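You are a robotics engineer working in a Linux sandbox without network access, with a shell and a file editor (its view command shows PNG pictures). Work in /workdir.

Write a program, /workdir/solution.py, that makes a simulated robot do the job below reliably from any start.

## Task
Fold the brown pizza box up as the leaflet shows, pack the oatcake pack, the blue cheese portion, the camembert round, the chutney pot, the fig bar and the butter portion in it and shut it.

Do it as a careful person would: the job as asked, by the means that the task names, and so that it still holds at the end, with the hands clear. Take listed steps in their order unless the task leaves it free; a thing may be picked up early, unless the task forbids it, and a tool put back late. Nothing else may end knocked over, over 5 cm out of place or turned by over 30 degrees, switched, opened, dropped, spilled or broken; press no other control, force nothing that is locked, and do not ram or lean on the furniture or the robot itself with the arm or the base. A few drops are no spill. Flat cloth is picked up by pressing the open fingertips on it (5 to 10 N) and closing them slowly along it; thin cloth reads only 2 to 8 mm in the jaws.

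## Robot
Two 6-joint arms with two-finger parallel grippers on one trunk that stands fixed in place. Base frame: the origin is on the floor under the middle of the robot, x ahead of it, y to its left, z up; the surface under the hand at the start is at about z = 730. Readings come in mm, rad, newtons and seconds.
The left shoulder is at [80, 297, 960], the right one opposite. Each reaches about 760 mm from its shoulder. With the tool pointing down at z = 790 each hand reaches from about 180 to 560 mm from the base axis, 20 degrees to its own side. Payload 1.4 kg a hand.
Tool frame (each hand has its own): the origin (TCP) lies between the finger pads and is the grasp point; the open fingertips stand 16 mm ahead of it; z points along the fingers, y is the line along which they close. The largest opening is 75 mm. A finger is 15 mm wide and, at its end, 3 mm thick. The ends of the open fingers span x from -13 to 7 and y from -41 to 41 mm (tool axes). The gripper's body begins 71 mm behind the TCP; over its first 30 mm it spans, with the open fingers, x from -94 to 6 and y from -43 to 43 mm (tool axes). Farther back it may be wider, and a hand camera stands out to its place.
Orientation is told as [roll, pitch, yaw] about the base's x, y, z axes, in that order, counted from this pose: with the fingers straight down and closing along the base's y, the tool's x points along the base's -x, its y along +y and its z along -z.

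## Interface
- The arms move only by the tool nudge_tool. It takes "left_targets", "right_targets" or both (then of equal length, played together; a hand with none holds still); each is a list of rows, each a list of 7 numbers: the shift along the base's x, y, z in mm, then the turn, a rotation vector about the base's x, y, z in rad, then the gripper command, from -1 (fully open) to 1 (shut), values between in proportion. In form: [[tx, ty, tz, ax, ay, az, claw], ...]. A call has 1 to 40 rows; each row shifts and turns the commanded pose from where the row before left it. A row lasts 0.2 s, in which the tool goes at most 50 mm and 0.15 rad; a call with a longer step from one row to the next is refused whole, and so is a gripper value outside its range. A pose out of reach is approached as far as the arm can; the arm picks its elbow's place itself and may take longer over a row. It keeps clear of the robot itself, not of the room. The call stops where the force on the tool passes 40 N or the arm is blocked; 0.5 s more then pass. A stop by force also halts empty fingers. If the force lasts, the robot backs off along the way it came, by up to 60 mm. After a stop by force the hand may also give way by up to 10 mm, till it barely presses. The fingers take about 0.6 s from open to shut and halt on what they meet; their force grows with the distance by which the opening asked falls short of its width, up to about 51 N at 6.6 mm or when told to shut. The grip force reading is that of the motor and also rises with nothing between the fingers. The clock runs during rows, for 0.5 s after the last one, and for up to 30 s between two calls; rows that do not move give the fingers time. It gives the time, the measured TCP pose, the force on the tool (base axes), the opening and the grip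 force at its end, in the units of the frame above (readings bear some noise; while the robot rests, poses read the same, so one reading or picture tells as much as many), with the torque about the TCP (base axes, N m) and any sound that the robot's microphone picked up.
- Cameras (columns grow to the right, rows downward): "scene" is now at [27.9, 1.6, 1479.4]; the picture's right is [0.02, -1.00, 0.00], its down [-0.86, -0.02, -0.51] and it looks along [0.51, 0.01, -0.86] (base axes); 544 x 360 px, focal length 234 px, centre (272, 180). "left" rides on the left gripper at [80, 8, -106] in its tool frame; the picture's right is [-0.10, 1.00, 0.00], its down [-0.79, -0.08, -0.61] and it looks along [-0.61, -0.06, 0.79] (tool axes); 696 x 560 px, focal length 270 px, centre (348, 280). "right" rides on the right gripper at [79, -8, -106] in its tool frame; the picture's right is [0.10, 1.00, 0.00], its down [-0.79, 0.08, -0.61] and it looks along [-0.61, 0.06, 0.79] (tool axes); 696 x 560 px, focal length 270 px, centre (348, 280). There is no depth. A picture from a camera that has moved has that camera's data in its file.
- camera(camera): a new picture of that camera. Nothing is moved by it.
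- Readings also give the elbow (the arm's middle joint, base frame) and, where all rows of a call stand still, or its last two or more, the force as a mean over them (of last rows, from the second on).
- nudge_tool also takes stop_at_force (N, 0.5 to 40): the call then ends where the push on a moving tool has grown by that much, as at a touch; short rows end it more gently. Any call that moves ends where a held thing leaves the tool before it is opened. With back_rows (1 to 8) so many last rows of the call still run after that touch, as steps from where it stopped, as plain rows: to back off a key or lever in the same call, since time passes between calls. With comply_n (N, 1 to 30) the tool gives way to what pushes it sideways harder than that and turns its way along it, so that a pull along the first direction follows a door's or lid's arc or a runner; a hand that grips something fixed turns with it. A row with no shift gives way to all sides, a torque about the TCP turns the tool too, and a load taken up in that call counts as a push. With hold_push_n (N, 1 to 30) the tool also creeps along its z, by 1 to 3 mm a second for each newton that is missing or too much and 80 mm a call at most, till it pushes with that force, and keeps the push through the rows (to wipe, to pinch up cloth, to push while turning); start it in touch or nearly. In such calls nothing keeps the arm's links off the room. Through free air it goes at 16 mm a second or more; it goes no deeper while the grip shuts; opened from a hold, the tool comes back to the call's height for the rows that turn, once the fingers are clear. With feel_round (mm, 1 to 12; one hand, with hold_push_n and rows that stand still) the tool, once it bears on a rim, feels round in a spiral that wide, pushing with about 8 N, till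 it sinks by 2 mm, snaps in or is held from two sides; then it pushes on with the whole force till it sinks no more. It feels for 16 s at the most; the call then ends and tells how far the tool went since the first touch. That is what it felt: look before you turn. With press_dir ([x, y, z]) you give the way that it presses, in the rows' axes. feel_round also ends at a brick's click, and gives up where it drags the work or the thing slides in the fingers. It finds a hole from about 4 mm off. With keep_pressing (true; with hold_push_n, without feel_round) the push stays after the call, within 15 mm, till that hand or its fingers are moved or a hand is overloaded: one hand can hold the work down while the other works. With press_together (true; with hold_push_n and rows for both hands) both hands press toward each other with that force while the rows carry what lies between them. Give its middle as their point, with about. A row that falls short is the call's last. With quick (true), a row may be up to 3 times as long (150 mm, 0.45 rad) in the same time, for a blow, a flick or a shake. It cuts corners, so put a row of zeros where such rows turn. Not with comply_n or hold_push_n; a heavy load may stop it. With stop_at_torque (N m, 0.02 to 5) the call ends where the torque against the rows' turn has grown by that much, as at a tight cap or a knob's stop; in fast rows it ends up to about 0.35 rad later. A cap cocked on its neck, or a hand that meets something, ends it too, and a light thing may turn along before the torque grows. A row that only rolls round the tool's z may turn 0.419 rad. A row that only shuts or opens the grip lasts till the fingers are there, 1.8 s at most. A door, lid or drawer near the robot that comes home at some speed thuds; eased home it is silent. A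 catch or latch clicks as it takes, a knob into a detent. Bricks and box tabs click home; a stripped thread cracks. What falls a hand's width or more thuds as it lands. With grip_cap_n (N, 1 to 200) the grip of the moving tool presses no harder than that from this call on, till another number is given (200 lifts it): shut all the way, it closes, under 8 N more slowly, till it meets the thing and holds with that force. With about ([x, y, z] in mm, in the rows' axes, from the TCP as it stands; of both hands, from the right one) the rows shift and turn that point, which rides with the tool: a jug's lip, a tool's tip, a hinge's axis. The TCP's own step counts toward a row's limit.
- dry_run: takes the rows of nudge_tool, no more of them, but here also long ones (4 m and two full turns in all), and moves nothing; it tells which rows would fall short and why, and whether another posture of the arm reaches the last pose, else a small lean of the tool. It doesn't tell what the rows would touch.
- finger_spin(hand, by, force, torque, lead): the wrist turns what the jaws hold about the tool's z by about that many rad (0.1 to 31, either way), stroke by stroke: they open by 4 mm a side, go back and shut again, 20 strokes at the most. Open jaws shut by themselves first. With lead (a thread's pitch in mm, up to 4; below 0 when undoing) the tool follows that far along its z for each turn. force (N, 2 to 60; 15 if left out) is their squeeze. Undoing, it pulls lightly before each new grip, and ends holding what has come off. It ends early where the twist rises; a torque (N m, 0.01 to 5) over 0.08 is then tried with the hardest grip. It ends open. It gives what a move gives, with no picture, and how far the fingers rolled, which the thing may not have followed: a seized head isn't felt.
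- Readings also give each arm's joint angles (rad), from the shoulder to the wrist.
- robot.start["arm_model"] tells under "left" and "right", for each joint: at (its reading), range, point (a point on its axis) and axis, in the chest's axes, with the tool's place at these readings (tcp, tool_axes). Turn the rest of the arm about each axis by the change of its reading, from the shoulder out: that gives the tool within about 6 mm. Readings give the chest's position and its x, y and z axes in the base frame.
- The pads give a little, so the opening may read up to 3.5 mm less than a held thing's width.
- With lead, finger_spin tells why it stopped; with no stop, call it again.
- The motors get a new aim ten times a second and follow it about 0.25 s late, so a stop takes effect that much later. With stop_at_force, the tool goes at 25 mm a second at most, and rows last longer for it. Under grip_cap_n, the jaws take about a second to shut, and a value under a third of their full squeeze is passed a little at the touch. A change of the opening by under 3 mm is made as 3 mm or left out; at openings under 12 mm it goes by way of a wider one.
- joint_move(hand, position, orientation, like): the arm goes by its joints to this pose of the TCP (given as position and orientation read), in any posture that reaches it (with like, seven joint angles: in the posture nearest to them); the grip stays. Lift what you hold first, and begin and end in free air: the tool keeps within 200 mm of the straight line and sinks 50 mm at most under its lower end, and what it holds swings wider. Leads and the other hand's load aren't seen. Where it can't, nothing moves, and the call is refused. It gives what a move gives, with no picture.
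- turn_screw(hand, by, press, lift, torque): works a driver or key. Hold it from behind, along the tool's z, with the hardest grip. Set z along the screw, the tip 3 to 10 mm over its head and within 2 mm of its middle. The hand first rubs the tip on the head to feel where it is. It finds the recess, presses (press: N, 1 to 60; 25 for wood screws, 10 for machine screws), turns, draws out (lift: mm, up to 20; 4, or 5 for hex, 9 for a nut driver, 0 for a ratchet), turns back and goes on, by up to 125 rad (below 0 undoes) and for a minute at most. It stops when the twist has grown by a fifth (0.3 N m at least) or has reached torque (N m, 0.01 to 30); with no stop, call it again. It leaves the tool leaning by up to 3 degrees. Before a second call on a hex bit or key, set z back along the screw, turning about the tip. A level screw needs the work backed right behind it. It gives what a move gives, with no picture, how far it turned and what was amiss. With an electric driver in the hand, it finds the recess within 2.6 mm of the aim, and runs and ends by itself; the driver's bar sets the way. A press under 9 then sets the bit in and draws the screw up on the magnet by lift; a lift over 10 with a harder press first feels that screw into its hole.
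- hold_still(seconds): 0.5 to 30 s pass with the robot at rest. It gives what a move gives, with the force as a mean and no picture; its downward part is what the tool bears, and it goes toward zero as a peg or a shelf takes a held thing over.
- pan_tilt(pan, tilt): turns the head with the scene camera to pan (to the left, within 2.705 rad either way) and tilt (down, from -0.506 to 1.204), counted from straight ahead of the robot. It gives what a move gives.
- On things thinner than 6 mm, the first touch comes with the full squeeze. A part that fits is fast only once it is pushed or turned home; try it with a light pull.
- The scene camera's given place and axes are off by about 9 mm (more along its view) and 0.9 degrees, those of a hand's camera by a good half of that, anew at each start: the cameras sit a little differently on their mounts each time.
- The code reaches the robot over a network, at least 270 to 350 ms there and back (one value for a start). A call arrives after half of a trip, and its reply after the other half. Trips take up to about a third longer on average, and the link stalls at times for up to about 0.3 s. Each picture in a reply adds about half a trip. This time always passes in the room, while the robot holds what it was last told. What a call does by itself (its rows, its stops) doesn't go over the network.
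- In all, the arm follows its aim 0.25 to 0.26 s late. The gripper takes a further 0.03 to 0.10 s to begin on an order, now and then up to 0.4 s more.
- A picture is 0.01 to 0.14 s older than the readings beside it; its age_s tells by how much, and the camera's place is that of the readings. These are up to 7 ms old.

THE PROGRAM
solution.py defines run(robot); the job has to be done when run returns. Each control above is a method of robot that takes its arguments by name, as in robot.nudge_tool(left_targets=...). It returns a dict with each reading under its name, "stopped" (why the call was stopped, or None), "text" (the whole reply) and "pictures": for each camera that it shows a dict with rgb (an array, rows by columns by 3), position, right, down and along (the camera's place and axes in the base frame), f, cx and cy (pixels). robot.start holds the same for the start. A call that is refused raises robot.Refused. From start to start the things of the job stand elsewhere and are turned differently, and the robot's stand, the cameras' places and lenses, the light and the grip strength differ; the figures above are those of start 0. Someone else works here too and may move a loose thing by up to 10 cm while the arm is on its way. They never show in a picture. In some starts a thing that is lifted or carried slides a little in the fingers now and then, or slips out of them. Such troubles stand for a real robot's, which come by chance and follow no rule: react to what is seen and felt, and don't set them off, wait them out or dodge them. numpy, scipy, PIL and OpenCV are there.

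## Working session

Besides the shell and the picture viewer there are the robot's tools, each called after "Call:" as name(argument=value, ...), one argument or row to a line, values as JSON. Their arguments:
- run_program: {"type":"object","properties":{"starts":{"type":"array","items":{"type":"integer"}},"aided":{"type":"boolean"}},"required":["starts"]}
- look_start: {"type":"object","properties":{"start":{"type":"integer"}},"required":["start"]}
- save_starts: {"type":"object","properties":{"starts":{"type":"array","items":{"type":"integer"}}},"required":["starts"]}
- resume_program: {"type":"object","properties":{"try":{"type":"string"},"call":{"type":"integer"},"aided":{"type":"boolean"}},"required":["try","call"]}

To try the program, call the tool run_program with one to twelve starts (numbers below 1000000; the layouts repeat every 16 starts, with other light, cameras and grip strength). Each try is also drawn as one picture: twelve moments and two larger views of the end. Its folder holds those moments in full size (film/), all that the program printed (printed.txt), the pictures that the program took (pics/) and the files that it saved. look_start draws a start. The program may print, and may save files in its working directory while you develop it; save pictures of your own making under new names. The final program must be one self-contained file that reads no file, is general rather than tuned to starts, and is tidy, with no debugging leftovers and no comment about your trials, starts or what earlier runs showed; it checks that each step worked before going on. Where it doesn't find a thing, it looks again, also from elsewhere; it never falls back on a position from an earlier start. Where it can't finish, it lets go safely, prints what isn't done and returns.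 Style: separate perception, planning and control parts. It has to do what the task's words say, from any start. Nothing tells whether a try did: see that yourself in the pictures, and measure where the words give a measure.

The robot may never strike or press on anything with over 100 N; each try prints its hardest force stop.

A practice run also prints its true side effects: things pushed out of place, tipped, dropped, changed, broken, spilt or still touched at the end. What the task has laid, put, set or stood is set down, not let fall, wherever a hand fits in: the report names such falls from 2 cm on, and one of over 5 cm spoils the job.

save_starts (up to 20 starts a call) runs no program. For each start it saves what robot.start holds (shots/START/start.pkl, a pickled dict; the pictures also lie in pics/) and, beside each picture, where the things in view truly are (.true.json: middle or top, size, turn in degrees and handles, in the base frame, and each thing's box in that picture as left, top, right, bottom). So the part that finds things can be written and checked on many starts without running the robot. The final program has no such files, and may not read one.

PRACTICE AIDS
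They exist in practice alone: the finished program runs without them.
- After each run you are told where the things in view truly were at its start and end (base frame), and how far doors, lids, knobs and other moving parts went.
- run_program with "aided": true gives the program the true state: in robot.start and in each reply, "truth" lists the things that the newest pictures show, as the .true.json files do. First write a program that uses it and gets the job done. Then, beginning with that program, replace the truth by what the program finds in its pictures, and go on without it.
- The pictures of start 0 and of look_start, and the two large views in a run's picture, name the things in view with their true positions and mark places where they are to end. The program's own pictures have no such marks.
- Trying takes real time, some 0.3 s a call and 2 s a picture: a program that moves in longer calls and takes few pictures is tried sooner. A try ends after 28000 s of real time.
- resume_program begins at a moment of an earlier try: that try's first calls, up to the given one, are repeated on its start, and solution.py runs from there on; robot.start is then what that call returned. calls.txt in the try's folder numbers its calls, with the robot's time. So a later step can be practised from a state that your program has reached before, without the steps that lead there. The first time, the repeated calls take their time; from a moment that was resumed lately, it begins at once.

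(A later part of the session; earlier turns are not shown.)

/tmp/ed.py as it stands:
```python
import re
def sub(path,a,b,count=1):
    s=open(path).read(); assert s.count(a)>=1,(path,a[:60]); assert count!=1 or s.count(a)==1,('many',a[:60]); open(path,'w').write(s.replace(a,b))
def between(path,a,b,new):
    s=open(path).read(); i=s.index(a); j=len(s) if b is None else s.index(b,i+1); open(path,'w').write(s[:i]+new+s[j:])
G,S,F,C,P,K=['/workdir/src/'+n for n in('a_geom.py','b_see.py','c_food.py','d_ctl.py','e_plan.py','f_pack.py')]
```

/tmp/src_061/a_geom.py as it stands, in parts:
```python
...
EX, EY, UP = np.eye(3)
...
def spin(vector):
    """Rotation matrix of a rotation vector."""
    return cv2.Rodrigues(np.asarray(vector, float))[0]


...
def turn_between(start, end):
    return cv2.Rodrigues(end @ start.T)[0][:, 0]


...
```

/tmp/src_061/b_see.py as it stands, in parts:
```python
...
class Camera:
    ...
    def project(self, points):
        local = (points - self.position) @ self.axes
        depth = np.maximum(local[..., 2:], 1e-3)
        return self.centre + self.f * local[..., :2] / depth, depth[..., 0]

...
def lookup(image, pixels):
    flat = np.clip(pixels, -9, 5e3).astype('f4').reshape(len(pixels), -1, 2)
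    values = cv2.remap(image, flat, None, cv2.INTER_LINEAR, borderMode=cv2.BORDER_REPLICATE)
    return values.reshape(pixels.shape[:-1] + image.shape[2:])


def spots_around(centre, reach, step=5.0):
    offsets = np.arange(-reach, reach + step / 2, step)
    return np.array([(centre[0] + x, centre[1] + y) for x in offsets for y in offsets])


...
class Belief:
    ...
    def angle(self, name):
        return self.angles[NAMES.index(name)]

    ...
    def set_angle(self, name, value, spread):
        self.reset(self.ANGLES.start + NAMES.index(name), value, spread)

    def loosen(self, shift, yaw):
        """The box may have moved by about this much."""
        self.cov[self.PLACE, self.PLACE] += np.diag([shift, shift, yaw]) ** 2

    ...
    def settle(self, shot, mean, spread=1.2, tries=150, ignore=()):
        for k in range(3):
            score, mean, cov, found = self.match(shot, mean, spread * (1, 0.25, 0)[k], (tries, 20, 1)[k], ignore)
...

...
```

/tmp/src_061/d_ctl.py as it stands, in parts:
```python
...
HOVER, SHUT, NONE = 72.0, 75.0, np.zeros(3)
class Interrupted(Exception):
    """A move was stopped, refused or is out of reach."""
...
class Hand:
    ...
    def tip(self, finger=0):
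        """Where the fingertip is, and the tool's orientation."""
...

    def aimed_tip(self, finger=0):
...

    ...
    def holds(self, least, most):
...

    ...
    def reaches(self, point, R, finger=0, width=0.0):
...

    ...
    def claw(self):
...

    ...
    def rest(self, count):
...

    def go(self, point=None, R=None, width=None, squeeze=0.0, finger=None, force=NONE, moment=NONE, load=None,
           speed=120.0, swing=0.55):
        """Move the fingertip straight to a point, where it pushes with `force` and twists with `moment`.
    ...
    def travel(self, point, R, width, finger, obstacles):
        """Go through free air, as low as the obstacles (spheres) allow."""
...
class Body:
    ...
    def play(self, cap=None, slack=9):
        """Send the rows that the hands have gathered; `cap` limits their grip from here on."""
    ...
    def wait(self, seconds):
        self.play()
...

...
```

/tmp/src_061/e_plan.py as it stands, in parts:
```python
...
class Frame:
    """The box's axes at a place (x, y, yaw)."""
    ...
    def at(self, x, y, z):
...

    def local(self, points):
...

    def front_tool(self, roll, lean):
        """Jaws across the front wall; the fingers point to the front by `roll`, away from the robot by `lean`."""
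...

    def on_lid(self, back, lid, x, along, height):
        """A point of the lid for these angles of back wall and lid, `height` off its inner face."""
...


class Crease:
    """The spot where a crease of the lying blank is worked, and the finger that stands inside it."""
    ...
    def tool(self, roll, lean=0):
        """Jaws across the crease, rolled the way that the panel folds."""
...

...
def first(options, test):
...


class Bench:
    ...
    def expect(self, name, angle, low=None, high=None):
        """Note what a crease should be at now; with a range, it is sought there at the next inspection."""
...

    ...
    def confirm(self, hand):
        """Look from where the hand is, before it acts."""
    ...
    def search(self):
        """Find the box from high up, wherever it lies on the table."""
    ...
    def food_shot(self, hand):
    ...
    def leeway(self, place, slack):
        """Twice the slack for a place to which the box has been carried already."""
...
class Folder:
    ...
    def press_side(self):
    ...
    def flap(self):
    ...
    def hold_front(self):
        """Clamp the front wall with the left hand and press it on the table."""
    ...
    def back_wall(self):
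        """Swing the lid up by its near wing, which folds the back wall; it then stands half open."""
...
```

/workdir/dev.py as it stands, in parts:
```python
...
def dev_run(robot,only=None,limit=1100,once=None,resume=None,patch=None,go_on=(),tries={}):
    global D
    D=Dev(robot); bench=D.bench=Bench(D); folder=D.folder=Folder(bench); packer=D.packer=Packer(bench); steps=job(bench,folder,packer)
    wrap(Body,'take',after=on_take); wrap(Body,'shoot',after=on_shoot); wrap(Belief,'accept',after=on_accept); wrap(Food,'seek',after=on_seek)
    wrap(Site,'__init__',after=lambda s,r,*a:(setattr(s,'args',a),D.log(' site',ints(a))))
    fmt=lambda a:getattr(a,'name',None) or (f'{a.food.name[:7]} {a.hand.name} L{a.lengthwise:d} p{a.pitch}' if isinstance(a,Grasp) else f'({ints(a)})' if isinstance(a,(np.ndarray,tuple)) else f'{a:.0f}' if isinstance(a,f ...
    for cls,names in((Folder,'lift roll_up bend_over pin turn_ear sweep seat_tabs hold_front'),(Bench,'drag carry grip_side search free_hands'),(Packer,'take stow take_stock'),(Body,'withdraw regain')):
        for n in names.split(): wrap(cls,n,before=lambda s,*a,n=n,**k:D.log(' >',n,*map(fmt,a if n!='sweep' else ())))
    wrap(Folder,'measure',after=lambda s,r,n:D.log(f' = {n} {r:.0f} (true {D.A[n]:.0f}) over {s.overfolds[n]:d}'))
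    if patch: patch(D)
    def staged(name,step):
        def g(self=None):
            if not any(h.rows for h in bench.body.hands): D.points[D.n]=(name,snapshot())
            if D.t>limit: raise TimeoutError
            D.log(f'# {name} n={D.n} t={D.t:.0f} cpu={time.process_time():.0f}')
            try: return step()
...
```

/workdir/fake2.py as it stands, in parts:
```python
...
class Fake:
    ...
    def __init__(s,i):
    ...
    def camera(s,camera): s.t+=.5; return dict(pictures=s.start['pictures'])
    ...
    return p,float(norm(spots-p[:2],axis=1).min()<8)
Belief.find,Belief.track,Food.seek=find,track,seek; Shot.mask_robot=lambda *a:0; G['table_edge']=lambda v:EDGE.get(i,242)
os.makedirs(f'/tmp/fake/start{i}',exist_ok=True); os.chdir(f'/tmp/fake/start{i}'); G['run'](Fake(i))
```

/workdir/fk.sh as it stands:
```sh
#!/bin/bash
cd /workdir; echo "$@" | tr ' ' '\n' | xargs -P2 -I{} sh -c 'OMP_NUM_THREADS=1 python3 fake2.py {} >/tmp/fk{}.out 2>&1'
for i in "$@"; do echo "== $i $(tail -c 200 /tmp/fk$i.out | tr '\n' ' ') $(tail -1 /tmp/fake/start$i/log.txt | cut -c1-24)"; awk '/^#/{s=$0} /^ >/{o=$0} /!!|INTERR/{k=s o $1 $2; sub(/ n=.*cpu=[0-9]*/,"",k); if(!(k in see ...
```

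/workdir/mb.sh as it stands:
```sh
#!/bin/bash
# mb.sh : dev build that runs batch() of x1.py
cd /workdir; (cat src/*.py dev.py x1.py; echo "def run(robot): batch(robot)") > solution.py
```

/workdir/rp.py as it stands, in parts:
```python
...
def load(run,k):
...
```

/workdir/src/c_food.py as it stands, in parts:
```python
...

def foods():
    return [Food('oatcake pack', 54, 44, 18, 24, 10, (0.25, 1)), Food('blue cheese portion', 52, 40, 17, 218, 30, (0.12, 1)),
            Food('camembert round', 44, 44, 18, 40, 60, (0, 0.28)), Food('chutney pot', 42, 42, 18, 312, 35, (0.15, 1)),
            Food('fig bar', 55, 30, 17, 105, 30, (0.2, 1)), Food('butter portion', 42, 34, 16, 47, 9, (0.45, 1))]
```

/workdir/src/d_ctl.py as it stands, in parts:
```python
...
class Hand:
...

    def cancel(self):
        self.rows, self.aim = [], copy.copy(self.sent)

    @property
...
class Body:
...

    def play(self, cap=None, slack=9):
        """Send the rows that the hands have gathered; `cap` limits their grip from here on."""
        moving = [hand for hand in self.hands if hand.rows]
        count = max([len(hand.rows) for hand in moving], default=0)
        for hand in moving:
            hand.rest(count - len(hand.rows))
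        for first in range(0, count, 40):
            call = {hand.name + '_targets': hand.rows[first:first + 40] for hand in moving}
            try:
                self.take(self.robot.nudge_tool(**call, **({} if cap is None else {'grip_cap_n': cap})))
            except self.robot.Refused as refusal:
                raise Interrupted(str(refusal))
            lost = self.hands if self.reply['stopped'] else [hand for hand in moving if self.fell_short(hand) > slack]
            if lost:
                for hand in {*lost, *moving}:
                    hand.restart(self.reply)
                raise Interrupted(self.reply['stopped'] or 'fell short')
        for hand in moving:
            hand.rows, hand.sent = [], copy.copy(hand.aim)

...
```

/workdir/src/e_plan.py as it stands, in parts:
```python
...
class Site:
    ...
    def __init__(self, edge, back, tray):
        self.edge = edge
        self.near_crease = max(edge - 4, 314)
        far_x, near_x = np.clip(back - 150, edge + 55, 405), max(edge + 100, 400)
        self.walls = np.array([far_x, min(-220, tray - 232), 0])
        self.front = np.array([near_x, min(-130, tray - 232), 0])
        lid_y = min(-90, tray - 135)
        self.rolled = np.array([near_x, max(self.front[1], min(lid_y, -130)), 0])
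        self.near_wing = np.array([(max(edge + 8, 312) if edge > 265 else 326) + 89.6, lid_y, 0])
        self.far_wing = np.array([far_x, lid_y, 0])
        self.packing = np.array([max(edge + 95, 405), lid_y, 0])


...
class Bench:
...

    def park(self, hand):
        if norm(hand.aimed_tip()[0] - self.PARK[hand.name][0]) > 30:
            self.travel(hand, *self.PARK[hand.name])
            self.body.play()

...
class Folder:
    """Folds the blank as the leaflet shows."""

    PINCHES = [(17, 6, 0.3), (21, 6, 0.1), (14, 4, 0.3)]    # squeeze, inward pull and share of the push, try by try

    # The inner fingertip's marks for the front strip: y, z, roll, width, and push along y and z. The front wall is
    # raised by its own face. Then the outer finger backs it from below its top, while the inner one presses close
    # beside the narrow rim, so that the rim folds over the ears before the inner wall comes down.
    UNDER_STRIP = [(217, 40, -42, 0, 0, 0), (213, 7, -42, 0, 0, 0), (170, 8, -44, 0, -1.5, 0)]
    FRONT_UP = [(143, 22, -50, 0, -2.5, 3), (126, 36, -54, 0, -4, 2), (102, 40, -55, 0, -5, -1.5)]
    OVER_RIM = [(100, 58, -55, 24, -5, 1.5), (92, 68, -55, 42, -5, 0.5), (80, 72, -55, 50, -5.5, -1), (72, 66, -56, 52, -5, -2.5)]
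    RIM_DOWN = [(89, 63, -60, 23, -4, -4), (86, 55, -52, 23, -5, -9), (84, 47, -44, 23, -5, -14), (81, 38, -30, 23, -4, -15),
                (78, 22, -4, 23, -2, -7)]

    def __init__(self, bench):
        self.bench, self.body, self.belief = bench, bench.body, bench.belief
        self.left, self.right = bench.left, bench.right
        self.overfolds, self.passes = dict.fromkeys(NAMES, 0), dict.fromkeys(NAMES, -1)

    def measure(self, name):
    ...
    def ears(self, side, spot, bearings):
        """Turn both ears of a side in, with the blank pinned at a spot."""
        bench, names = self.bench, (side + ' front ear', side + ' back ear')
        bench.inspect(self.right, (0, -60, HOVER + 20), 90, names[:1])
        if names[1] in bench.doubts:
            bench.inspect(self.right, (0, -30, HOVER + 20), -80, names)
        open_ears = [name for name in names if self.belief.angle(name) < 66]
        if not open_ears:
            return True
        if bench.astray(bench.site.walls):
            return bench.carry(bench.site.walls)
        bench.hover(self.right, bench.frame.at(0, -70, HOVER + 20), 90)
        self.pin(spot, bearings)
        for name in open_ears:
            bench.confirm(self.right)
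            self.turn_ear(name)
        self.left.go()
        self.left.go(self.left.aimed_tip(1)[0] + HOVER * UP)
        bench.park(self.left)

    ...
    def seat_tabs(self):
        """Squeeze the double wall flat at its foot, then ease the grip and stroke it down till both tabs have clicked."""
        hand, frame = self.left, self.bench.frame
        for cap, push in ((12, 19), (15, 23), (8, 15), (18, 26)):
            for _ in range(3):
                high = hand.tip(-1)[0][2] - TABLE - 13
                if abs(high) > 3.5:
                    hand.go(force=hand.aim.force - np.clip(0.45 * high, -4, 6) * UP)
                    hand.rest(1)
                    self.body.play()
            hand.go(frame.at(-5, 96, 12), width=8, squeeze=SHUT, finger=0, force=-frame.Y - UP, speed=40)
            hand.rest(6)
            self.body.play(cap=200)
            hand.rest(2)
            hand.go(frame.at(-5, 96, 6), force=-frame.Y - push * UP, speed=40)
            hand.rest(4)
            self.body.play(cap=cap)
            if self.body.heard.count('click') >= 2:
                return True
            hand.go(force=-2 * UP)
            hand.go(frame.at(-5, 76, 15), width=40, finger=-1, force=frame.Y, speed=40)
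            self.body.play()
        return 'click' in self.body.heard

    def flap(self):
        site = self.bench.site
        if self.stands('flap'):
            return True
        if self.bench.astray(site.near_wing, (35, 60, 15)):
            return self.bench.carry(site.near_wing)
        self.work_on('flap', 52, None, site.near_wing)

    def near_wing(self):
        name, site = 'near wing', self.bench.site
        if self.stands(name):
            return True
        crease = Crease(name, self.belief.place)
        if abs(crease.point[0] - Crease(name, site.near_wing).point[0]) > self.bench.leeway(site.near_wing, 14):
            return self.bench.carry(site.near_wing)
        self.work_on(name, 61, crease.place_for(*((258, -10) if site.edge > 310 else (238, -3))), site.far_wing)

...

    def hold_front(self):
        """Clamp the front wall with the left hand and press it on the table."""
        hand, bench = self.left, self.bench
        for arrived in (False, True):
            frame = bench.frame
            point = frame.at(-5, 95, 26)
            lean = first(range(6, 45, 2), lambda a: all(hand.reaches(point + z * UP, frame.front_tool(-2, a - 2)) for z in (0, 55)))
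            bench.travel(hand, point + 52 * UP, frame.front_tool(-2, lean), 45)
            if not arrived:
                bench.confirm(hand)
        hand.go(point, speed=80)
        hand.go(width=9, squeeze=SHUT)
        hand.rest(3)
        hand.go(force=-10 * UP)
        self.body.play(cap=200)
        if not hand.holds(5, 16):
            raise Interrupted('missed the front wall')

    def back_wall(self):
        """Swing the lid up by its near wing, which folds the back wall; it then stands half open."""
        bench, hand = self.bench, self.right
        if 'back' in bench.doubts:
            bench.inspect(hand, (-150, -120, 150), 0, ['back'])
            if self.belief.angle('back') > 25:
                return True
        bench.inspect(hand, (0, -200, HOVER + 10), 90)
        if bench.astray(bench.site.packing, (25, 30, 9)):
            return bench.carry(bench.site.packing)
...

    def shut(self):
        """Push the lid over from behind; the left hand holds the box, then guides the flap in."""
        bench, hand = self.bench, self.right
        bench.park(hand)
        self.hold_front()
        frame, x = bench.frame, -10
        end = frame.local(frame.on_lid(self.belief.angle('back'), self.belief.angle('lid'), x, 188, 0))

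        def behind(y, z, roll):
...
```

```bash
cd /workdir; grep -h "held thing" runs/061_*/log.txt | head -5; cat > /tmp/e1.py <<'EOF'
from ed import *
sub(C,'''    def cancel(self):
        self.rows, self.aim = [], copy.copy(self.sent)
''','''    def rejoin(self, done):
        """After a harmless stop, lead from where the arm is back to the rows that were still to come."""
        rows, (p, R) = np.reshape(self.rows[done:], (-1, 7)), self.aim.pose
        for row in rows[::-1]:
            p, R = p - row[:3], spin(-row[3:6]) @ R
        step = np.r_[p - self.read_pose[0], turn_between(self.read_pose[1], R)] / 5
        self.rows = [[*map(float, step), float(rows[0, 6]) if len(rows) else self.claw()]] * 5 + rows.tolist()
        self.adrift = True

    def cancel(self):
        self.rows, self.aim = [], copy.copy(self.sent)
''')
sub(C,"def play(self, cap=None, slack=9):","def play(self, cap=None, slack=9, rejoins=3):")
sub(C,'''                raise Interrupted(str(refusal))
''','''                raise Interrupted(str(refusal))
            slip = re.search(r'row (\\d+) \\((left|right) hand\\): the held thing left', self.reply['stopped'] or '')
            if slip and rejoins and not getattr(self, slip[2]).aim.squeeze:    # card has slid through open jaws
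                for hand in self.hands:
                    hand.rejoin(first + int(slip[1]) - 1)
                return self.play(cap, slack, rejoins - 1)
''')
between(P,"    # The inner fingertip's marks","    UNDER_STRIP",'''    # The inner fingertip's marks for the front strip: y, z, roll, width, and push along y and z. The front wall is
    # raised by its own face. Then the fingertip presses close beside the narrow rim, so that the rim folds over the
    # ears before the inner wall comes down.
''')
between(P,"    RIM_DOWN =","\n    def __init__(self, bench)",'''    RIM_DOWN = [(91, 62, -65, 22, -4, -3), (89, 58, -62, 22, -4, -8), (87, 54, -56, 33, -7, -11), (84, 48, -48, 32, -7, -14),
                (81, 38, -30, 26, -4, -15), (78, 22, -4, 23, -2, -7)]
    STROKES = [(2, 12, 19), (2, 10, 18), (4, 14, 22), (0, 8, 16), (4, 10, 18), (2, 15, 23)]    # roll, grip and push for the tabs
''')
sub(P,'''        bench.confirm(self.right)
        bench.confirm(hand)
''','''        bench.confirm(self.right)
        if 'front' not in bench.doubts:
            bench.confirm(hand)
''')
between(P,"        for cap, push in ((12, 19)","    def flap(self)",'''        for stroke, (roll, cap, push) in enumerate(self.STROKES):
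            R = self.bench.front_pose(hand, [frame.at(-5, 96, z) for z in (4, 32)], roll)
            try:
                if stroke:
                    hand.go(force=-2 * UP)
                    hand.go(width=36)
                    hand.rest(1)
                    hand.go(frame.at(-5, 96, 30), R, finger=0, speed=40)
                    hand.rest(1)
                hand.go(frame.at(-5, 76, 16), R, 40, finger=-1, speed=40)
                hand.rest(1)
                self.body.play(cap=200)
                hand.go(frame.at(-5, 96, 12), width=8, squeeze=SHUT, finger=0, force=-frame.Y - UP, speed=40)
                hand.rest(6)
                self.body.play()
                hand.rest(2)
                hand.go(frame.at(-5, 96, 6), force=-frame.Y - push * UP, speed=40)
                hand.rest(4)
                self.body.play(cap=cap)
            except Interrupted:
                hand.cancel()
                self.press_side()
                self.body.play(cap=200)
            if self.body.heard.count('click') >= 2:
                return True
        return 'click' in self.body.heard

''')
sub(P,'''    def park(self, hand):''','''    def front_pose(self, hand, points, roll, least=6):
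        """Jaws across the front wall, leaning no more than it takes to reach all the points."""
        frame = self.frame
        return frame.front_tool(roll, first(range(least, 70, 2), lambda a: all(hand.reaches(p, frame.front_tool(roll, a - 2)) for p in points)))

    def park(self, hand):''')
sub(P,'''        self.near_wing = np.array([(max(edge + 8, 312) if edge > 265 else 326) + 89.6, lid_y, 0])
        self.far_wing = np.array([far_x, lid_y, 0])
''','''        skew = -8 if lid_y < -150 else 0
        self.near_wing = np.array([(max(edge + 8, 312) if edge > 265 else 326) + 89.6 - 4.4 * skew, lid_y, skew])
        self.far_wing = np.array([far_x, lid_y, skew])
''')
sub(P,'''        if abs(crease.point[0] - Crease(name, site.near_wing).point[0]) > self.bench.leeway(site.near_wing, 14):
''','''        miss = abs(crease.point[0] - Crease(name, site.near_wing).point[0])
        if miss > self.bench.leeway(site.near_wing, 14) or not self.right.reaches(crease.point + HOVER * UP, crease.tool(-4), crease.finger, 75):
''')
between(P,"    def hold_front(self)","    def back_wall(self)",'''    def hold_front(self):
        """Clamp the front wall with the left hand, keep the box off the tray, and press it on the table."""
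        hand, bench = self.left, self.bench
        for arrived in (False, True):
            frame = bench.frame
            point = frame.at(-5, 95, 26)
            bench.travel(hand, point + 52 * UP, bench.front_pose(hand, (point, point + 55 * UP), -2), 45)
            if not arrived:
                bench.confirm(hand)
        hand.go(point, speed=80)
        hand.go(width=9, squeeze=SHUT)
        hand.rest(3)
        self.body.play(cap=200)
        if not hand.holds(5, 16):
            raise Interrupted('missed the front wall')
        excess = self.belief.place[1] - bench.site.packing[1]
        if excess > 12:
            hand.go(point - excess * frame.Y, force=-2 * frame.Y, speed=50)
            hand.rest(2)
            self.body.play()
        felt = frame.local(hand.tip()[0])[1] - 95.7
        self.belief.place[:2] += felt * frame.Y[:2]
        self.belief.loosen(3, 1)
        hand.go(point + felt * frame.Y, force=-10 * UP)
        self.body.play()

''')
between(P,"    def shut(self)",None,'''    def push_lid(self, back, lid, along, forward, down):
        """Lead the right fingertip to a point of the lid's outside, for these angles of back wall and lid."""
        frame = self.bench.frame
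        point = frame.on_lid(back, lid, -10, along, -4)
        R = self.bench.front_pose(self.right, [point], 62 - 0.48 * lid, 20)
        self.right.go(point, R, force=forward * frame.Y - down * UP, speed=80 if lid < 20 else 45)

    def tuck_flap(self, R):
        """Land the flap on the front wall and nudge it in, till the lid is felt to drop."""
        hand, frame = self.left, self.bench.frame
        for push in (3, 5, 7):
            self.push_lid(90, 77, 52, 2, 10)
            self.right.rest(3)
            self.body.play()
            height = self.right.tip()[0][2]
            hand.go(frame.at(0, 77, 67), R, force=-push * frame.Y, speed=45)
            self.body.play()
            self.push_lid(90, 79, 52, 2, 13)
            hand.rest(3)
            hand.go(frame.at(0, 125, 67), speed=60)
            self.body.play()
            self.push_lid(90, 90, 54, 2, 13)
            self.right.rest(3)
            self.body.play()
            if self.right.tip()[0][2] < height - 7:
                break

    def shut(self):
        """Push the lid over from behind; the left hand holds the box till the wings are in, then tucks the flap in."""
        bench, left, right = self.bench, self.left, self.right
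        bench.park(right)
        self.hold_front()
        frame = bench.frame
        end = frame.local(frame.on_lid(self.belief.angle('back'), self.belief.angle('lid'), 0, 188, 0))
        start = frame.at(-10, min(end[1] - 45, -300), 110)
        bench.travel(right, start, bench.front_pose(right, [start], 62, 20), 0)
        bench.expect('back', 55, 0, 95)
        for back in (45, 60, 75, 90):
            self.push_lid(back, 0, 140, 0.5, 0)
        self.body.play()
        left.go(force=-10 * UP, moment=0.3 * frame.X)
        self.push_lid(90, 18, 132, 1.5, 0.5)
        self.push_lid(90, 36, 122, 1.5, 1.5)
        right.rest(2)
        self.body.play()
        ready = bench.front_pose(left, [frame.at(0, y, 67) for y in (70, 125)], -60)
        left.go()
        left.go(width=28)
        left.rest(1)
        left.go(frame.at(-5, 104, 66), bench.front_pose(left, [frame.at(-5, 104, 66)], -20))
        left.go(frame.at(0, 125, 67), ready, 0)
        self.body.settle(left)
        for marks in ((48, 105, 1, 2.5), (60, 85, 0, 3.5), (70, 65, -0.5, 5)):
            self.push_lid(90, *marks)
            right.rest(1)
            self.body.play()
        self.belief.set_angle('lid', 48, 8)
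        self.belief.loosen(12, 3)
        self.tuck_flap(ready)
        self.push_lid(90, 90, 58, 3, 17)
        self.body.wait(5)
        right.go()
        right.go(right.aimed_tip()[0] + 90 * UP - 50 * frame.Y, speed=70)
        view = frame.at(0, 170, 110)
        left.go(view, bench.front_pose(left, [view], -45), 60)
        left.rest(8)
        shot = bench.food_shot(left)
        return not shows_food(shot, self.belief.camera(shot)[0], np.array([frame.at(*spot, 52) for spot in spots_around((0, 0), 80, 4)]))
''')
sub(F,'''def foods():''','''def shows_food(shot, camera, points):
    """Whether the green, blue or purple of the foods shows at these points of the room."""
    pixels = camera.project(points)[0]
    hue, saturation, value = lookup(shot.hsv, np.rint(pixels)).T
    seen = lookup(shot.clear, pixels) > 0.5
    return (seen & (saturation > 0.35) & (value > 0.1) & (hue > 75) & (hue < 340)).sum() > 0.02 * seen.sum()


def foods():''')
sub('/workdir/fake2.py',"G['table_edge']=","G['shows_food']=lambda *a:False; G['table_edge']=")
sub('/workdir/dev.py',"seat_tabs hold_front'","seat_tabs hold_front tuck_flap'")
EOF
cd /tmp && python3 e1.py && cd /workdir && cat > /tmp/t1.py <<'EOF'
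import sys; sys.path.insert(0,'/workdir')
from rp import *
for run,ks in(('061_start68',(73,77,78,80,81,82)),('061_start65',(77,78,79)),('061_start69',(76,))):
    for k in ks:
        B,sh,d=load(run,k); Fr=Frame(B.place); cam=B.camera(sh)[0]; pts=np.array([Fr.at(*s,52) for s in spots_around((0,0),80,4)])
        px=cam.project(pts)[0]; h,s,v=lookup(sh.hsv,np.rint(px)).T; seen=lookup(sh.clear,px)>.5
        print(run,k,d['name'],round(d['A']['lid']),shows_food(sh,cam,pts),seen.sum(),(seen&(s>.35)&(v>.1)&(h>75)&(h<340)).sum(),(seen&(s>.25)&(v>.06)&(h>75)&(h<340)).sum())
EOF
python3 /tmp/t1.py; ./mb.sh; time ./fk.sh 1 6 9 10
```

```text
  STOP 179 stopped in row 4 (left hand): the held thing left the tool; the commanded pose is now the measured one
  INTERRUPTED sweep stopped in row 4 (left hand): the held thing left the tool;  ['sweep:1585', 'play:930']
  STOP 234 stopped in row 4 (left hand): the held thing left the tool; the commanded pose is now the measured one
  INTERRUPTED sweep stopped in row 4 (left hand): the held thing left the tool;  ['sweep:1585', 'play:930']
  STOP 171 stopped in row 4 (left hand): the held thing left the tool; the commanded pose is now the measured one
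061_start68 73 left -2 True 1370 156 192
061_start68 77 left 53 True 696 74 76
061_start68 78 left 53 True 1417 170 197
061_start68 80 left 92 False 697 0 0
061_start68 81 right 92 False 1676 0 0
061_start68 82 left 92 False 703 0 0
061_start65 77 left 55 True 727 47 50
061_start65 78 right 46 True 1621 59 68
061_start65 79 right 46 True 1573 128 230
061_start69 76 left 61 True 924 29 32
== 1  "solution.py", line 1998, in <genexpr>     ints=lambda v:' '.join(f'{x:.0f}' for x in v)                              ^^^^^^^ TypeError: unsupported format string passed to numpy.ndarray.__format__   # END n=299 t=805 base=0
== 6  "solution.py", line 1998, in <genexpr>     ints=lambda v:' '.join(f'{x:.0f}' for x in v)                              ^^^^^^^ TypeError: unsupported format string passed to numpy.ndarray.__format__   # END n=301 t=806 base=0
== 9  "solution.py", line 1998, in <genexpr>     ints=lambda v:' '.join(f'{x:.0f}' for x in v)                              ^^^^^^^ TypeError: unsupported format string passed to numpy.ndarray.__format__   # END n=302 t=814 base=0
== 10  "solution.py", line 1998, in <genexpr>     ints=lambda v:' '.join(f'{x:.0f}' for x in v)                              ^^^^^^^ TypeError: unsupported format string passed to numpy.ndarray.__format__   # END n=302 t=816 base=0
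real	0m31.915s
user	1m2.634s
sys	0m0.751s
```

```bash
cd /workdir; python3 - <<'EOF'
import sys; sys.path.insert(0,'/tmp')
from ed import *
sub('/workdir/dev.py',"a if n!='sweep' else ()","a if n not in('sweep','tuck_flap') else ()")
sub(F,"> 0.02 * seen.sum()","> 0.01 * seen.sum()")
EOF
./mb.sh; ./fk.sh 1 6 9 10 2 13 3 0
```

```text
== 1 The box is folded, packed and shut.  # END n=311 t=837 base=0
== 6 The box is folded, packed and shut.  # END n=313 t=837 base=0
== 9 The box is folded, packed and shut.  # END n=314 t=846 base=0
== 10 The box is folded, packed and shut.  # END n=314 t=847 base=0
== 2 The box is folded, packed and shut.  # END n=307 t=819 base=0
== 13 The box is folded, packed and shut.  # END n=304 t=810 base=0
== 3 The box is folded, packed and shut.  # END n=304 t=812 base=0
== 0 The box is folded, packed and shut.  # END n=309 t=833 base=0
```

Call:
run_program(
  starts=[96,97,98,99,100,101,102,103,104,105,106,109],
  aided=true,
)

```text
start 96: the program ran to its end; ended at 1104 s after 412 calls; force stops 0; side effects: none; picture: runs/062_start96/film.png
truly, at the start (base frame, mm): brown pizza box middle [495.0, -238.0, 731.0], turned 177.0 degrees; oatcake pack middle [366.0, 187.0, 743.0], turned -81.0 degrees; brown pizza box inside top [495.0, -240.0, 733.0], turned 177.0 degrees; blue cheese portion middle [378.0, 112.0, 742.0], turned -81.0 degrees; camembert round middle [450.0, 201.0, 743.0], turned -81.0 degrees; chutney pot middle [462.0, 127.0, 743.0], turned -81.0 degrees; fig bar middle [534.0, 216.0, 742.0], turned -81.0 degrees; butter portion middle [546.0, 141.0, 742.0], turned -81.0 degrees; brown pizza box right front ear middle [382.0, -108.0, 731.0], turned to -0.0 degrees (shut 90.0, open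 0.0); brown pizza box right side middle [376.0, -233.0, 731.0], turned to 0.0 degrees (shut 90.0, open 0.0); brown pizza box front wall middle [501.0, -114.0, 731.0], turned to -0.0 degrees (shut 90.0, open 0.0); brown pizza box wall top middle [502.0, -87.0, 731.0], turned to -0.0 degrees (shut 90.0, open 0.0); brown pizza box inner wall middle [503.0, -59.0, 731.0], turned to 0.0 degrees (shut 90.0, open 0.0); brown pizza box right back ear middle [371.0, -356.0, 731.0], turned to 0.0 degrees (shut 90.0, open 0.0); steel tray middle [456.0, 164.0, 736.0], turned -81.0 degrees; brown pizza box back wall middle [489.0, -362.0, 731.0], turned to -0.0 degrees (shut 90.0, open 0.0)
truly, at the end (base frame, mm): brown pizza box middle [446.0, -39.0, 731.0], turned 176.0 degrees; oatcake pack middle [391.0, -78.0, 742.0], turned -3.0 degrees; brown pizza box inside top [446.0, -40.0, 733.0], turned 176.0 degrees; blue cheese portion middle [491.0, -86.0, 741.0], turned 176.0 degrees; camembert round middle [500.0, -13.0, 742.0], turned -110.0 degrees; chutney pot middle [437.0, -76.0, 742.0], turned -110.0 degrees; fig bar middle [396.0, -10.0, 741.0], turned -3.0 degrees; butter portion middle [446.0, -8.0, 741.0], turned -4.0 degrees; steel tray middle [456.0, 165.0, 736.0], turned -81.0 degrees; brown pizza box lid flap middle [433.0, -242.0, 943.0], turned to 85.1 degrees (shut 90.0, open 0.0); brown pizza box right front ear middle [387.0, 61.0, 757.0], turned to 89.9 degrees (shut 90.0, open 0.0); brown pizza box right lid wing middle [342.0, -195.0, 860.0], turned to 76.4 degrees (shut 90.0, open 0.0); brown pizza box wall top middle [452.0, 57.0, 781.0], turned to 85.3 degrees (shut 90.0, open 0.0); brown pizza box front wall middle [452.0, 61.0, 756.0], turned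 to 89.4 degrees (shut 90.0, open 0.0); brown pizza box lid middle [434.0, -216.0, 848.0], turned to 20.1 degrees (shut 90.0, open 0.0); brown pizza box inner wall middle [452.0, 53.0, 757.0], turned to 93.8 degrees (shut 90.0, open 0.0)
truly, parts that move: brown pizza box right front ear turns from 90 (shut) to 0 (open) degrees: -0 at the start, -12.1 to 150.9 on the way, 89.9 at the end; brown pizza box right side turns from 90 (shut) to 0 (open) degrees: 0 at the start, 0 to 141.8 on the way, 88.9 at the end; brown pizza box front wall turns from 90 (shut) to 0 (open) degrees: -0 at the start, -1.7 to 90.8 on the way, 89.4 at the end; brown pizza box wall top turns from 90 (shut) to 0 (open) degrees: -0 at the start, -0.1 to 98.3 on the way, 85.3 at the end; brown pizza box inner wall turns from 90 (shut) to 0 (open) degrees: 0 at the start, 0 to 111.4 on the way, 93.8 at the end; brown pizza box right back ear turns from 90 (shut) to 0 (open) degrees: 0 at the start, -12.4 to 149.3 on the way, 85.2 at the end; brown pizza box back wall turns from 90 (shut) to 0 (open) degrees: -0 at the start, -1.4 to 90.6 on the way, 42.6 at the end; brown pizza box right lid wing turns from 90 (shut) to 0 (open) degrees: 0 at the start, 0 to 150 on the way, 76.4 at the end
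Not done: shut the lid

start 97: the program ran to its end; ended at 1027 s after 377 calls; force stops 2, the hardest at 40 N; side effects: graze oatcakes on the floor; graze stilton on the floor; graze camembert on the floor; graze chutney on the floor; graze figs on the floor; graze butter on the floor; picture: runs/062_start97/film.png
truly, at the start (base frame, mm): brown pizza box middle [403.0, -279.0, 731.0], turned 154.0 degrees; oatcake pack middle [350.0, 71.0, 743.0], turned -87.0 degrees; brown pizza box inside top [402.0, -281.0, 733.0], turned 154.0 degrees; blue cheese portion middle [355.0, -5.0, 742.0], turned -87.0 degrees; camembert round middle [435.0, 76.0, 743.0], turned -87.0 degrees; chutney pot middle [440.0, 0.0, 743.0], turned -87.0 degrees; fig bar middle [520.0, 81.0, 742.0], turned -87.0 degrees; butter portion middle [525.0, 5.0, 742.0], turned -87.0 degrees; brown pizza box right side middle [296.0, -228.0, 731.0], turned to 0.0 degrees (shut 90.0, open 0.0); brown pizza box right front ear middle [351.0, -115.0, 731.0], turned to -0.0 degrees (shut 90.0, open 0.0); steel tray middle [437.0, 38.0, 736.0], turned -87.0 degrees; brown pizza box front wall middle [457.0, -168.0, 731.0], turned to -0.0 degrees (shut 90.0, open 0.0); brown pizza box wall top middle [469.0, -143.0, 731.0], turned to -0.0 degrees (shut 90.0, open 0.0); brown pizza box right back ear middle [243.0, -339.0, 731.0], turned to 0.0 degrees (shut 90.0, open 0.0); brown pizza box inner wall middle [481.0, -118.0, 731.0], turned to 0.0 degrees (shut 90.0, open 0.0); brown pizza box back wall middle [349.0, -391.0, 731.0], turned to -0.0 degrees (shut 90.0, open 0.0)
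truly, at the end (base frame, mm): brown pizza box middle [263.0, 552.0, 65.0], turned 172.0 degrees; steel tray middle [438.0, 41.0, 736.0], turned -87.0 degrees
truly, parts that move: brown pizza box right side turns from 90 (shut) to 0 (open) degrees: 0 at the start, 0 to 145.6 on the way, 89.8 at the end; brown pizza box right front ear turns from 90 (shut) to 0 (open) degrees: -0 at the start, -22.3 to 150.5 on the way, 89.6 at the end; brown pizza box front wall turns from 90 (shut) to 0 (open) degrees: -0 at the start, -1 to 90.8 on the way, 89.6 at the end; brown pizza box wall top turns from 90 (shut) to 0 (open) degrees: -0 at the start, -0.1 to 98.5 on the way, 82.3 at the end; brown pizza box right back ear turns from 90 (shut) to 0 (open) degrees: 0 at the start, -22.7 to 149.9 on the way, 84.4 at the end; brown pizza box inner wall turns from 90 (shut) to 0 (open) degrees: 0 at the start, -0.5 to 111.7 on the way, 98.2 at the end; brown pizza box back wall turns from 90 (shut) to 0 (open) degrees: -0 at the start, -1.6 to 31.2 on the way, 14.3 at the end; brown pizza box left side turns from 90 (shut) to 0 (open) degrees: 0 at the start, 0 to 143.9 on the way, 88.9 at the end
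Not done: shut the lid

start 98: the program ran to its end; ended at 1256 s after 473 calls; force stops 0; side effects: none; picture: runs/062_start98/film.png
truly, at the start (base frame, mm): brown pizza box middle [547.0, -152.0, 731.0], turned 158.0 degrees; oatcake pack middle [489.0, 178.0, 743.0], turned 5.0 degrees; brown pizza box inside top [546.0, -154.0, 733.0], turned 158.0 degrees; blue cheese portion middle [565.0, 184.0, 742.0], turned 5.0 degrees; camembert round middle [482.0, 262.0, 743.0], turned 5.0 degrees; chutney pot middle [558.0, 269.0, 743.0], turned 5.0 degrees; fig bar middle [475.0, 347.0, 742.0], turned 5.0 degrees; butter portion middle [551.0, 353.0, 742.0], turned 5.0 degrees; brown pizza box right side middle [436.0, -109.0, 731.0], turned to 0.0 degrees (shut 90.0, open 0.0); brown pizza box right back ear middle [391.0, -223.0, 731.0], turned to 0.0 degrees (shut 90.0, open 0.0); brown pizza box right front ear middle [483.0, 8.0, 731.0], turned to -0.0 degrees (shut 90.0, open 0.0); brown pizza box back wall middle [501.0, -267.0, 731.0], turned to -0.0 degrees (shut 90.0, open 0.0); brown pizza box front wall middle [592.0, -37.0, 731.0], turned to -0.0 degrees (shut 90.0, open 0.0); brown pizza box right lid wing middle [355.0, -340.0, 731.0], turned to 0.0 degrees (shut 90.0, open 0.0); brown pizza box wall top middle [603.0, -11.0, 731.0], turned to -0.0 degrees (shut 90.0, open 0.0); steel tray middle [520.0, 265.0, 736.0], turned 5.0 degrees
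truly, at the end (base frame, mm): brown pizza box middle [439.0, -296.0, 731.0], turned 170.0 degrees; oatcake pack middle [516.0, -134.0, 739.0], turned -3.0 degrees; brown pizza box inside top [439.0, -297.0, 733.0], turned 170.0 degrees; blue cheese portion middle [436.0, -337.0, 741.0], turned -11.0 degrees; camembert round middle [383.0, -326.0, 742.0], turned -65.0 degrees; chutney pot middle [449.0, -266.0, 742.0], turned -25.0 degrees; fig bar middle [491.0, -344.0, 741.0], turned -10.0 degrees; butter portion middle [402.0, -261.0, 741.0], turned 168.0 degrees; brown pizza box lid flap middle [388.0, -592.0, 864.0], turned to 82.0 degrees (shut 90.0, open 0.0); brown pizza box right lid wing middle [313.0, -496.0, 819.0], turned to 89.3 degrees (shut 90.0, open 0.0); brown pizza box lid middle [401.0, -517.0, 800.0], turned to -1.7 degrees (shut 90.0, open 0.0); brown pizza box left lid wing middle [490.0, -526.0, 819.0], turned to 89.7 degrees (shut 90.0, open 0.0); brown pizza box right back ear middle [356.0, -381.0, 757.0], turned to 84.6 degrees (shut 90.0, open 0.0); brown pizza box back wall middle [419.0, -415.0, 744.0], turned to 29.9 degrees (shut 90.0, open 0.0); brown pizza box wall top middle [455.0, -201.0, 781.0], turned to 84.4 degrees (shut 90.0, open 0.0); steel tray middle [520.0, 265.0, 736.0], turned 5.0 degrees
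truly, parts that move: brown pizza box right side turns from 90 (shut) to 0 (open) degrees: 0 at the start, 0 to 139.2 on the way, 88.8 at the end; brown pizza box right back ear turns from 90 (shut) to 0 (open) degrees: 0 at the start, -6.9 to 150.3 on the way, 84.6 at the end; brown pizza box right front ear turns from 90 (shut) to 0 (open) degrees: -0 at the start, -6.8 to 149.4 on the way, 89.7 at the end; brown pizza box back wall turns from 90 (shut) to 0 (open) degrees: -0 at the start, -1.1 to 30.4 on the way, 29.9 at the end; brown pizza box front wall turns from 90 (shut) to 0 (open) degrees: -0 at the start, -0.8 to 90.6 on the way, 89.4 at the end; brown pizza box right lid wing turns from 90 (shut) to 0 (open) degrees: 0 at the start, 0 to 153 on the way, 89.3 at the end; brown pizza box wall top turns from 90 (shut) to 0 (open) degrees: -0 at the start, -0.2 to 97.4 on the way, 84.4 at the end; brown pizza box lid turns from 90 (shut) to 0 (open) degrees: 0 at the start, -9.3 to 0.2 on the way, -1.7 at the end
plan([food for food in loose if food not in lost]):
                       ~~~~~~~~~^^^^^^^^^^^^^^^^^^^^^^^^^^^^^^^^^^^^^^^^^^^^^^
  File "solution.py", line 1883, in plan
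    pairs = zip(*linear_sum_assignment([[cost for cost, _ in row] for row in table]))
                 ~~~~~~~~~~~~~~~~~~~~~^^^^^^^^^^^^^^^^^^^^^^^^^^^^^^^^^^^^^^^^^^^^^^
ValueError: expected a matrix (2-D array), got a 1 array

start 99: the program ran to its end; ended at 1148 s after 431 calls; force stops 0; side effects: none; picture: runs/062_start99/film.png
truly, at the start (base frame, mm): brown pizza box middle [419.0, -136.0, 731.0], turned -179.0 degrees; oatcake pack middle [337.0, 185.0, 743.0], turned -85.0 degrees; brown pizza box inside top [419.0, -138.0, 733.0], turned -179.0 degrees; blue cheese portion middle [343.0, 109.0, 742.0], turned -85.0 degrees; camembert round middle [422.0, 192.0, 743.0], turned -85.0 degrees; chutney pot middle [428.0, 117.0, 743.0], turned -85.0 degrees; fig bar middle [506.0, 200.0, 742.0], turned -85.0 degrees; butter portion middle [513.0, 124.0, 742.0], turned -85.0 degrees; brown pizza box right front ear middle [297.0, -14.0, 731.0], turned to -0.0 degrees (shut 90.0, open 0.0); brown pizza box right side middle [300.0, -139.0, 731.0], turned to 0.0 degrees (shut 90.0, open 0.0); steel tray middle [425.0, 154.0, 736.0], turned -85.0 degrees; brown pizza box front wall middle [415.0, -12.0, 731.0], turned to -0.0 degrees (shut 90.0, open 0.0); brown pizza box wall top middle [415.0, 15.0, 731.0], turned to -0.0 degrees (shut 90.0, open 0.0); brown pizza box inner wall middle [414.0, 43.0, 731.0], turned to 0.0 degrees (shut 90.0, open 0.0); brown pizza box right back ear middle [303.0, -262.0, 731.0], turned to 0.0 degrees (shut 90.0, open 0.0); brown pizza box back wall middle [422.0, -260.0, 731.0], turned to -0.0 degrees (shut 90.0, open 0.0)
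truly, at the end (base frame, mm): brown pizza box middle [439.0, -29.0, 731.0], turned 176.0 degrees; oatcake pack middle [390.0, 5.0, 742.0], turned -4.0 degrees; brown pizza box inside top [439.0, -31.0, 733.0], turned 176.0 degrees; blue cheese portion middle [384.0, -67.0, 741.0], turned -4.0 degrees; camembert round middle [430.0, -75.0, 742.0], turned -121.0 degrees; chutney pot middle [485.0, -78.0, 742.0], turned -107.0 degrees; fig bar middle [490.0, -3.0, 741.0], turned -5.0 degrees; butter portion middle [439.0, 1.0, 741.0], turned -4.0 degrees; steel tray middle [425.0, 161.0, 736.0], turned -87.0 degrees; brown pizza box right front ear middle [380.0, 70.0, 757.0], turned to 89.6 degrees (shut 90.0, open 0.0); brown pizza box wall top middle [445.0, 66.0, 781.0], turned to 80.8 degrees (shut 90.0, open 0.0); brown pizza box front wall middle [445.0, 70.0, 756.0], turned to 89.5 degrees (shut 90.0, open 0.0); brown pizza box inner wall middle [445.0, 63.0, 757.0], turned to 98.2 degrees (shut 90.0, open 0.0); red napkin middle [665.0, 298.0, 747.0], its own corners [[644.0, 402.0, 731.0], [571.0, 286.0, 735.0], [656.0, 154.0, 756.0], [767.0, 354.0, 731.0]], 35% lying open; brown pizza box right side middle [345.0, -23.0, 756.0], turned to 88.7 degrees (shut 90.0, open 0.0)
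truly, parts that move: brown pizza box right front ear turns from 90 (shut) to 0 (open) degrees: -0 at the start, -4.2 to 151.3 on the way, 89.6 at the end; brown pizza box right side turns from 90 (shut) to 0 (open) degrees: 0 at the start, 0 to 137.4 on the way, 88.7 at the end; brown pizza box front wall turns from 90 (shut) to 0 (open) degrees: -0 at the start, -0.6 to 90.6 on the way, 89.5 at the end; brown pizza box wall top turns from 90 (shut) to 0 (open) degrees: -0 at the start, -0.2 to 96.4 on the way, 80.8 at the end; brown pizza box inner wall turns from 90 (shut) to 0 (open) degrees: 0 at the start, 0 to 110.8 on the way, 98.2 at the end; brown pizza box right back ear turns from 90 (shut) to 0 (open) degrees: 0 at the start, -4.3 to 150 on the way, 86.3 at the end; brown pizza box back wall turns from 90 (shut) to 0 (open) degrees: -0 at the start, -1.3 to 90.6 on the way, 53.2 at the end; brown pizza box lid turns from 90 (shut) to 0 (open) degrees: 0 at the start, -0.4 to 88.1 on the way, 54.4 at the end
Not done: shut the lid

start 100: the program ran to its end; ended at 1259 s after 474 calls; force stops 0; side effects: none; picture: runs/062_start100/film.png
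truly, at the start (base frame, mm): brown pizza box middle [508.0, -145.0, 731.0], turned -178.0 degrees; oatcake pack middle [455.0, 142.0, 743.0], turned 18.0 degrees; brown pizza box inside top [508.0, -147.0, 733.0], turned -178.0 degrees; blue cheese portion middle [528.0, 166.0, 742.0], turned 18.0 degrees; camembert round middle [429.0, 223.0, 743.0], turned 18.0 degrees; chutney pot middle [501.0, 247.0, 743.0], turned 18.0 degrees; fig bar middle [402.0, 304.0, 742.0], turned 18.0 degrees; butter portion middle [475.0, 328.0, 742.0], turned 18.0 degrees; brown pizza box right front ear middle [384.0, -25.0, 731.0], turned to -0.0 degrees (shut 90.0, open 0.0); brown pizza box right side middle [389.0, -150.0, 731.0], turned to 0.0 degrees (shut 90.0, open 0.0); brown pizza box wall top middle [502.0, 6.0, 731.0], turned to -0.0 degrees (shut 90.0, open 0.0); brown pizza box inner wall middle [501.0, 33.0, 731.0], turned to 0.0 degrees (shut 90.0, open 0.0); brown pizza box front wall middle [503.0, -22.0, 731.0], turned to -0.0 degrees (shut 90.0, open 0.0); steel tray middle [465.0, 235.0, 736.0], turned 18.0 degrees; brown pizza box right back ear middle [394.0, -273.0, 731.0], turned to 0.0 degrees (shut 90.0, open 0.0); brown pizza box left front ear middle [621.0, -16.0, 731.0], turned to -0.0 degrees (shut 90.0, open 0.0)
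truly, at the end (base frame, mm): brown pizza box middle [483.0, -13.0, 731.0], turned 179.0 degrees; oatcake pack middle [483.0, 12.0, 742.0], turned -4.0 degrees; brown pizza box inside top [483.0, -15.0, 733.0], turned 179.0 degrees; blue cheese portion middle [433.0, -60.0, 741.0], turned -2.0 degrees; camembert round middle [533.0, -64.0, 742.0], turned -13.0 degrees; chutney pot middle [482.0, -63.0, 742.0], turned -22.0 degrees; fig bar middle [534.0, 14.0, 741.0], turned -1.0 degrees; butter portion middle [432.0, 16.0, 741.0], turned 0.0 degrees; steel tray middle [466.0, 241.0, 736.0], turned 18.0 degrees; brown pizza box wall top middle [484.0, 83.0, 781.0], turned to 82.8 degrees (shut 90.0, open 0.0); brown pizza box front wall middle [484.0, 86.0, 756.0], turned to 89.5 degrees (shut 90.0, open 0.0); brown pizza box inner wall middle [484.0, 79.0, 757.0], turned to 96.3 degrees (shut 90.0, open 0.0); brown pizza box right side middle [389.0, -12.0, 756.0], turned to 89.2 degrees (shut 90.0, open 0.0)
truly, parts that move: brown pizza box right front ear turns from 90 (shut) to 0 (open) degrees: -0 at the start, -5.7 to 150.8 on the way, 89.6 at the end; brown pizza box right side turns from 90 (shut) to 0 (open) degrees: 0 at the start, 0 to 138.3 on the way, 89.2 at the end; brown pizza box wall top turns from 90 (shut) to 0 (open) degrees: -0 at the start, -0.1 to 97.1 on the way, 82.8 at the end; brown pizza box inner wall turns from 90 (shut) to 0 (open) degrees: 0 at the start, 0 to 112 on the way, 96.3 at the end; brown pizza box front wall turns from 90 (shut) to 0 (open) degrees: -0 at the start, -0.9 to 91 on the way, 89.5 at the end; brown pizza box right back ear turns from 90 (shut) to 0 (open) degrees: 0 at the start, -5.8 to 149.7 on the way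, 86.6 at the end; brown pizza box left front ear turns from 90 (shut) to 0 (open) degrees: -0 at the start, -27 to 100.8 on the way, 89.6 at the end; brown pizza box right lid wing turns from 90 (shut) to 0 (open) degrees: 0 at the start, 0 to 150.2 on the way, 86.1 at the end
Not done: shut the lid

start 101: the program ran to its end; ended at 1048 s after 385 calls; force stops 1, the hardest at 40 N; side effects: none; picture: runs/062_start101/film.png
truly, at the start (base frame, mm): brown pizza box middle [394.0, -192.0, 731.0], turned 174.0 degrees; oatcake pack middle [305.0, 111.0, 743.0], turned 9.0 degrees; brown pizza box inside top [394.0, -194.0, 733.0], turned 174.0 degrees; blue cheese portion middle [380.0, 122.0, 742.0], turned 9.0 degrees; camembert round middle [293.0, 195.0, 743.0], turned 9.0 degrees; chutney pot middle [368.0, 206.0, 743.0], turned 9.0 degrees; fig bar middle [280.0, 279.0, 742.0], turned 9.0 degrees; butter portion middle [355.0, 290.0, 742.0], turned 9.0 degrees; steel tray middle [330.0, 200.0, 736.0], turned 9.0 degrees; brown pizza box right front ear middle [290.0, -55.0, 731.0], turned to -0.0 degrees (shut 90.0, open 0.0); brown pizza box front wall middle [408.0, -69.0, 731.0], turned to -0.0 degrees (shut 90.0, open 0.0); brown pizza box wall top middle [411.0, -41.0, 731.0], turned to -0.0 degrees (shut 90.0, open 0.0); brown pizza box inner wall middle [414.0, -14.0, 731.0], turned to 0.0 degrees (shut 90.0, open 0.0); brown pizza box right side middle [276.0, -179.0, 731.0], turned to 0.0 degrees (shut 90.0, open 0.0); brown pizza box left front ear middle [526.0, -81.0, 731.0], turned to -0.0 degrees (shut 90.0, open 0.0); brown pizza box left side middle [512.0, -206.0, 731.0], turned to 0.0 degrees (shut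 90.0, open 0.0)
truly, at the end (base frame, mm): brown pizza box middle [413.0, -35.0, 731.0], turned -177.0 degrees; oatcake pack middle [468.0, -82.0, 742.0], turned 2.0 degrees; brown pizza box inside top [413.0, -36.0, 733.0], turned -177.0 degrees; blue cheese portion middle [358.0, -3.0, 741.0], turned 4.0 degrees; camembert round middle [412.0, -9.0, 742.0], turned -13.0 degrees; chutney pot middle [414.0, -83.0, 742.0], turned -21.0 degrees; fig bar middle [371.0, -103.0, 741.0], turned 1.0 degrees; butter portion middle [478.0, -42.0, 752.0], turned 2.0 degrees; steel tray middle [330.0, 201.0, 736.0], turned 9.0 degrees; brown pizza box lid flap middle [425.0, -296.0, 908.0], turned to 81.3 degrees (shut 90.0, open 0.0); brown pizza box right lid wing middle [332.0, -233.0, 843.0], turned to 87.2 degrees (shut 90.0, open 0.0); brown pizza box wall top middle [408.0, 61.0, 781.0], turned to 84.2 degrees (shut 90.0, open 0.0); brown pizza box right front ear middle [343.0, 58.0, 756.0], turned to 89.6 degrees (shut 90.0, open 0.0); red napkin middle [615.0, 348.0, 747.0], its own corners [[594.0, 452.0, 731.0], [522.0, 335.0, 735.0], [606.0, 204.0, 756.0], [717.0, 404.0, 731.0]], 35% lying open; brown pizza box front wall middle [408.0, 65.0, 756.0], turned to 89.4 degrees (shut 90.0, open 0.0); brown pizza box lid middle [422.0, -240.0, 827.0], turned to 5.7 degrees (shut 90.0, open 0.0)
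truly, parts that move: brown pizza box right front ear turns from 90 (shut) to 0 (open) degrees: -0 at the start, -5 to 150.8 on the way, 89.6 at the end; brown pizza box front wall turns from 90 (shut) to 0 (open) degrees: -0 at the start, -1.5 to 90.7 on the way, 89.4 at the end; brown pizza box wall top turns from 90 (shut) to 0 (open) degrees: -0 at the start, -0.1 to 98.3 on the way, 84.2 at the end; brown pizza box inner wall turns from 90 (shut) to 0 (open) degrees: 0 at the start, -0.1 to 113.4 on the way, 94.9 at the end; brown pizza box right side turns from 90 (shut) to 0 (open) degrees: 0 at the start, 0 to 137.9 on the way, 89.6 at the end; brown pizza box left front ear turns from 90 (shut) to 0 (open) degrees: -0 at the start, -27.8 to 145.2 on the way, 89.6 at the end; brown pizza box left side turns from 90 (shut) to 0 (open) degrees: 0 at the start, 0 to 147.9 on the way, 89.6 at the end; brown pizza box back wall turns from 90 (shut) to 0 (open) degrees: -0 at the start, -1.7 to 90.5 on the way, 38.1 at the end
Not done: shut the lid

start 102: the program ran to its end; ended at 1088 s after 408 calls; force stops 0; side effects: none; picture: runs/062_start102/film.png
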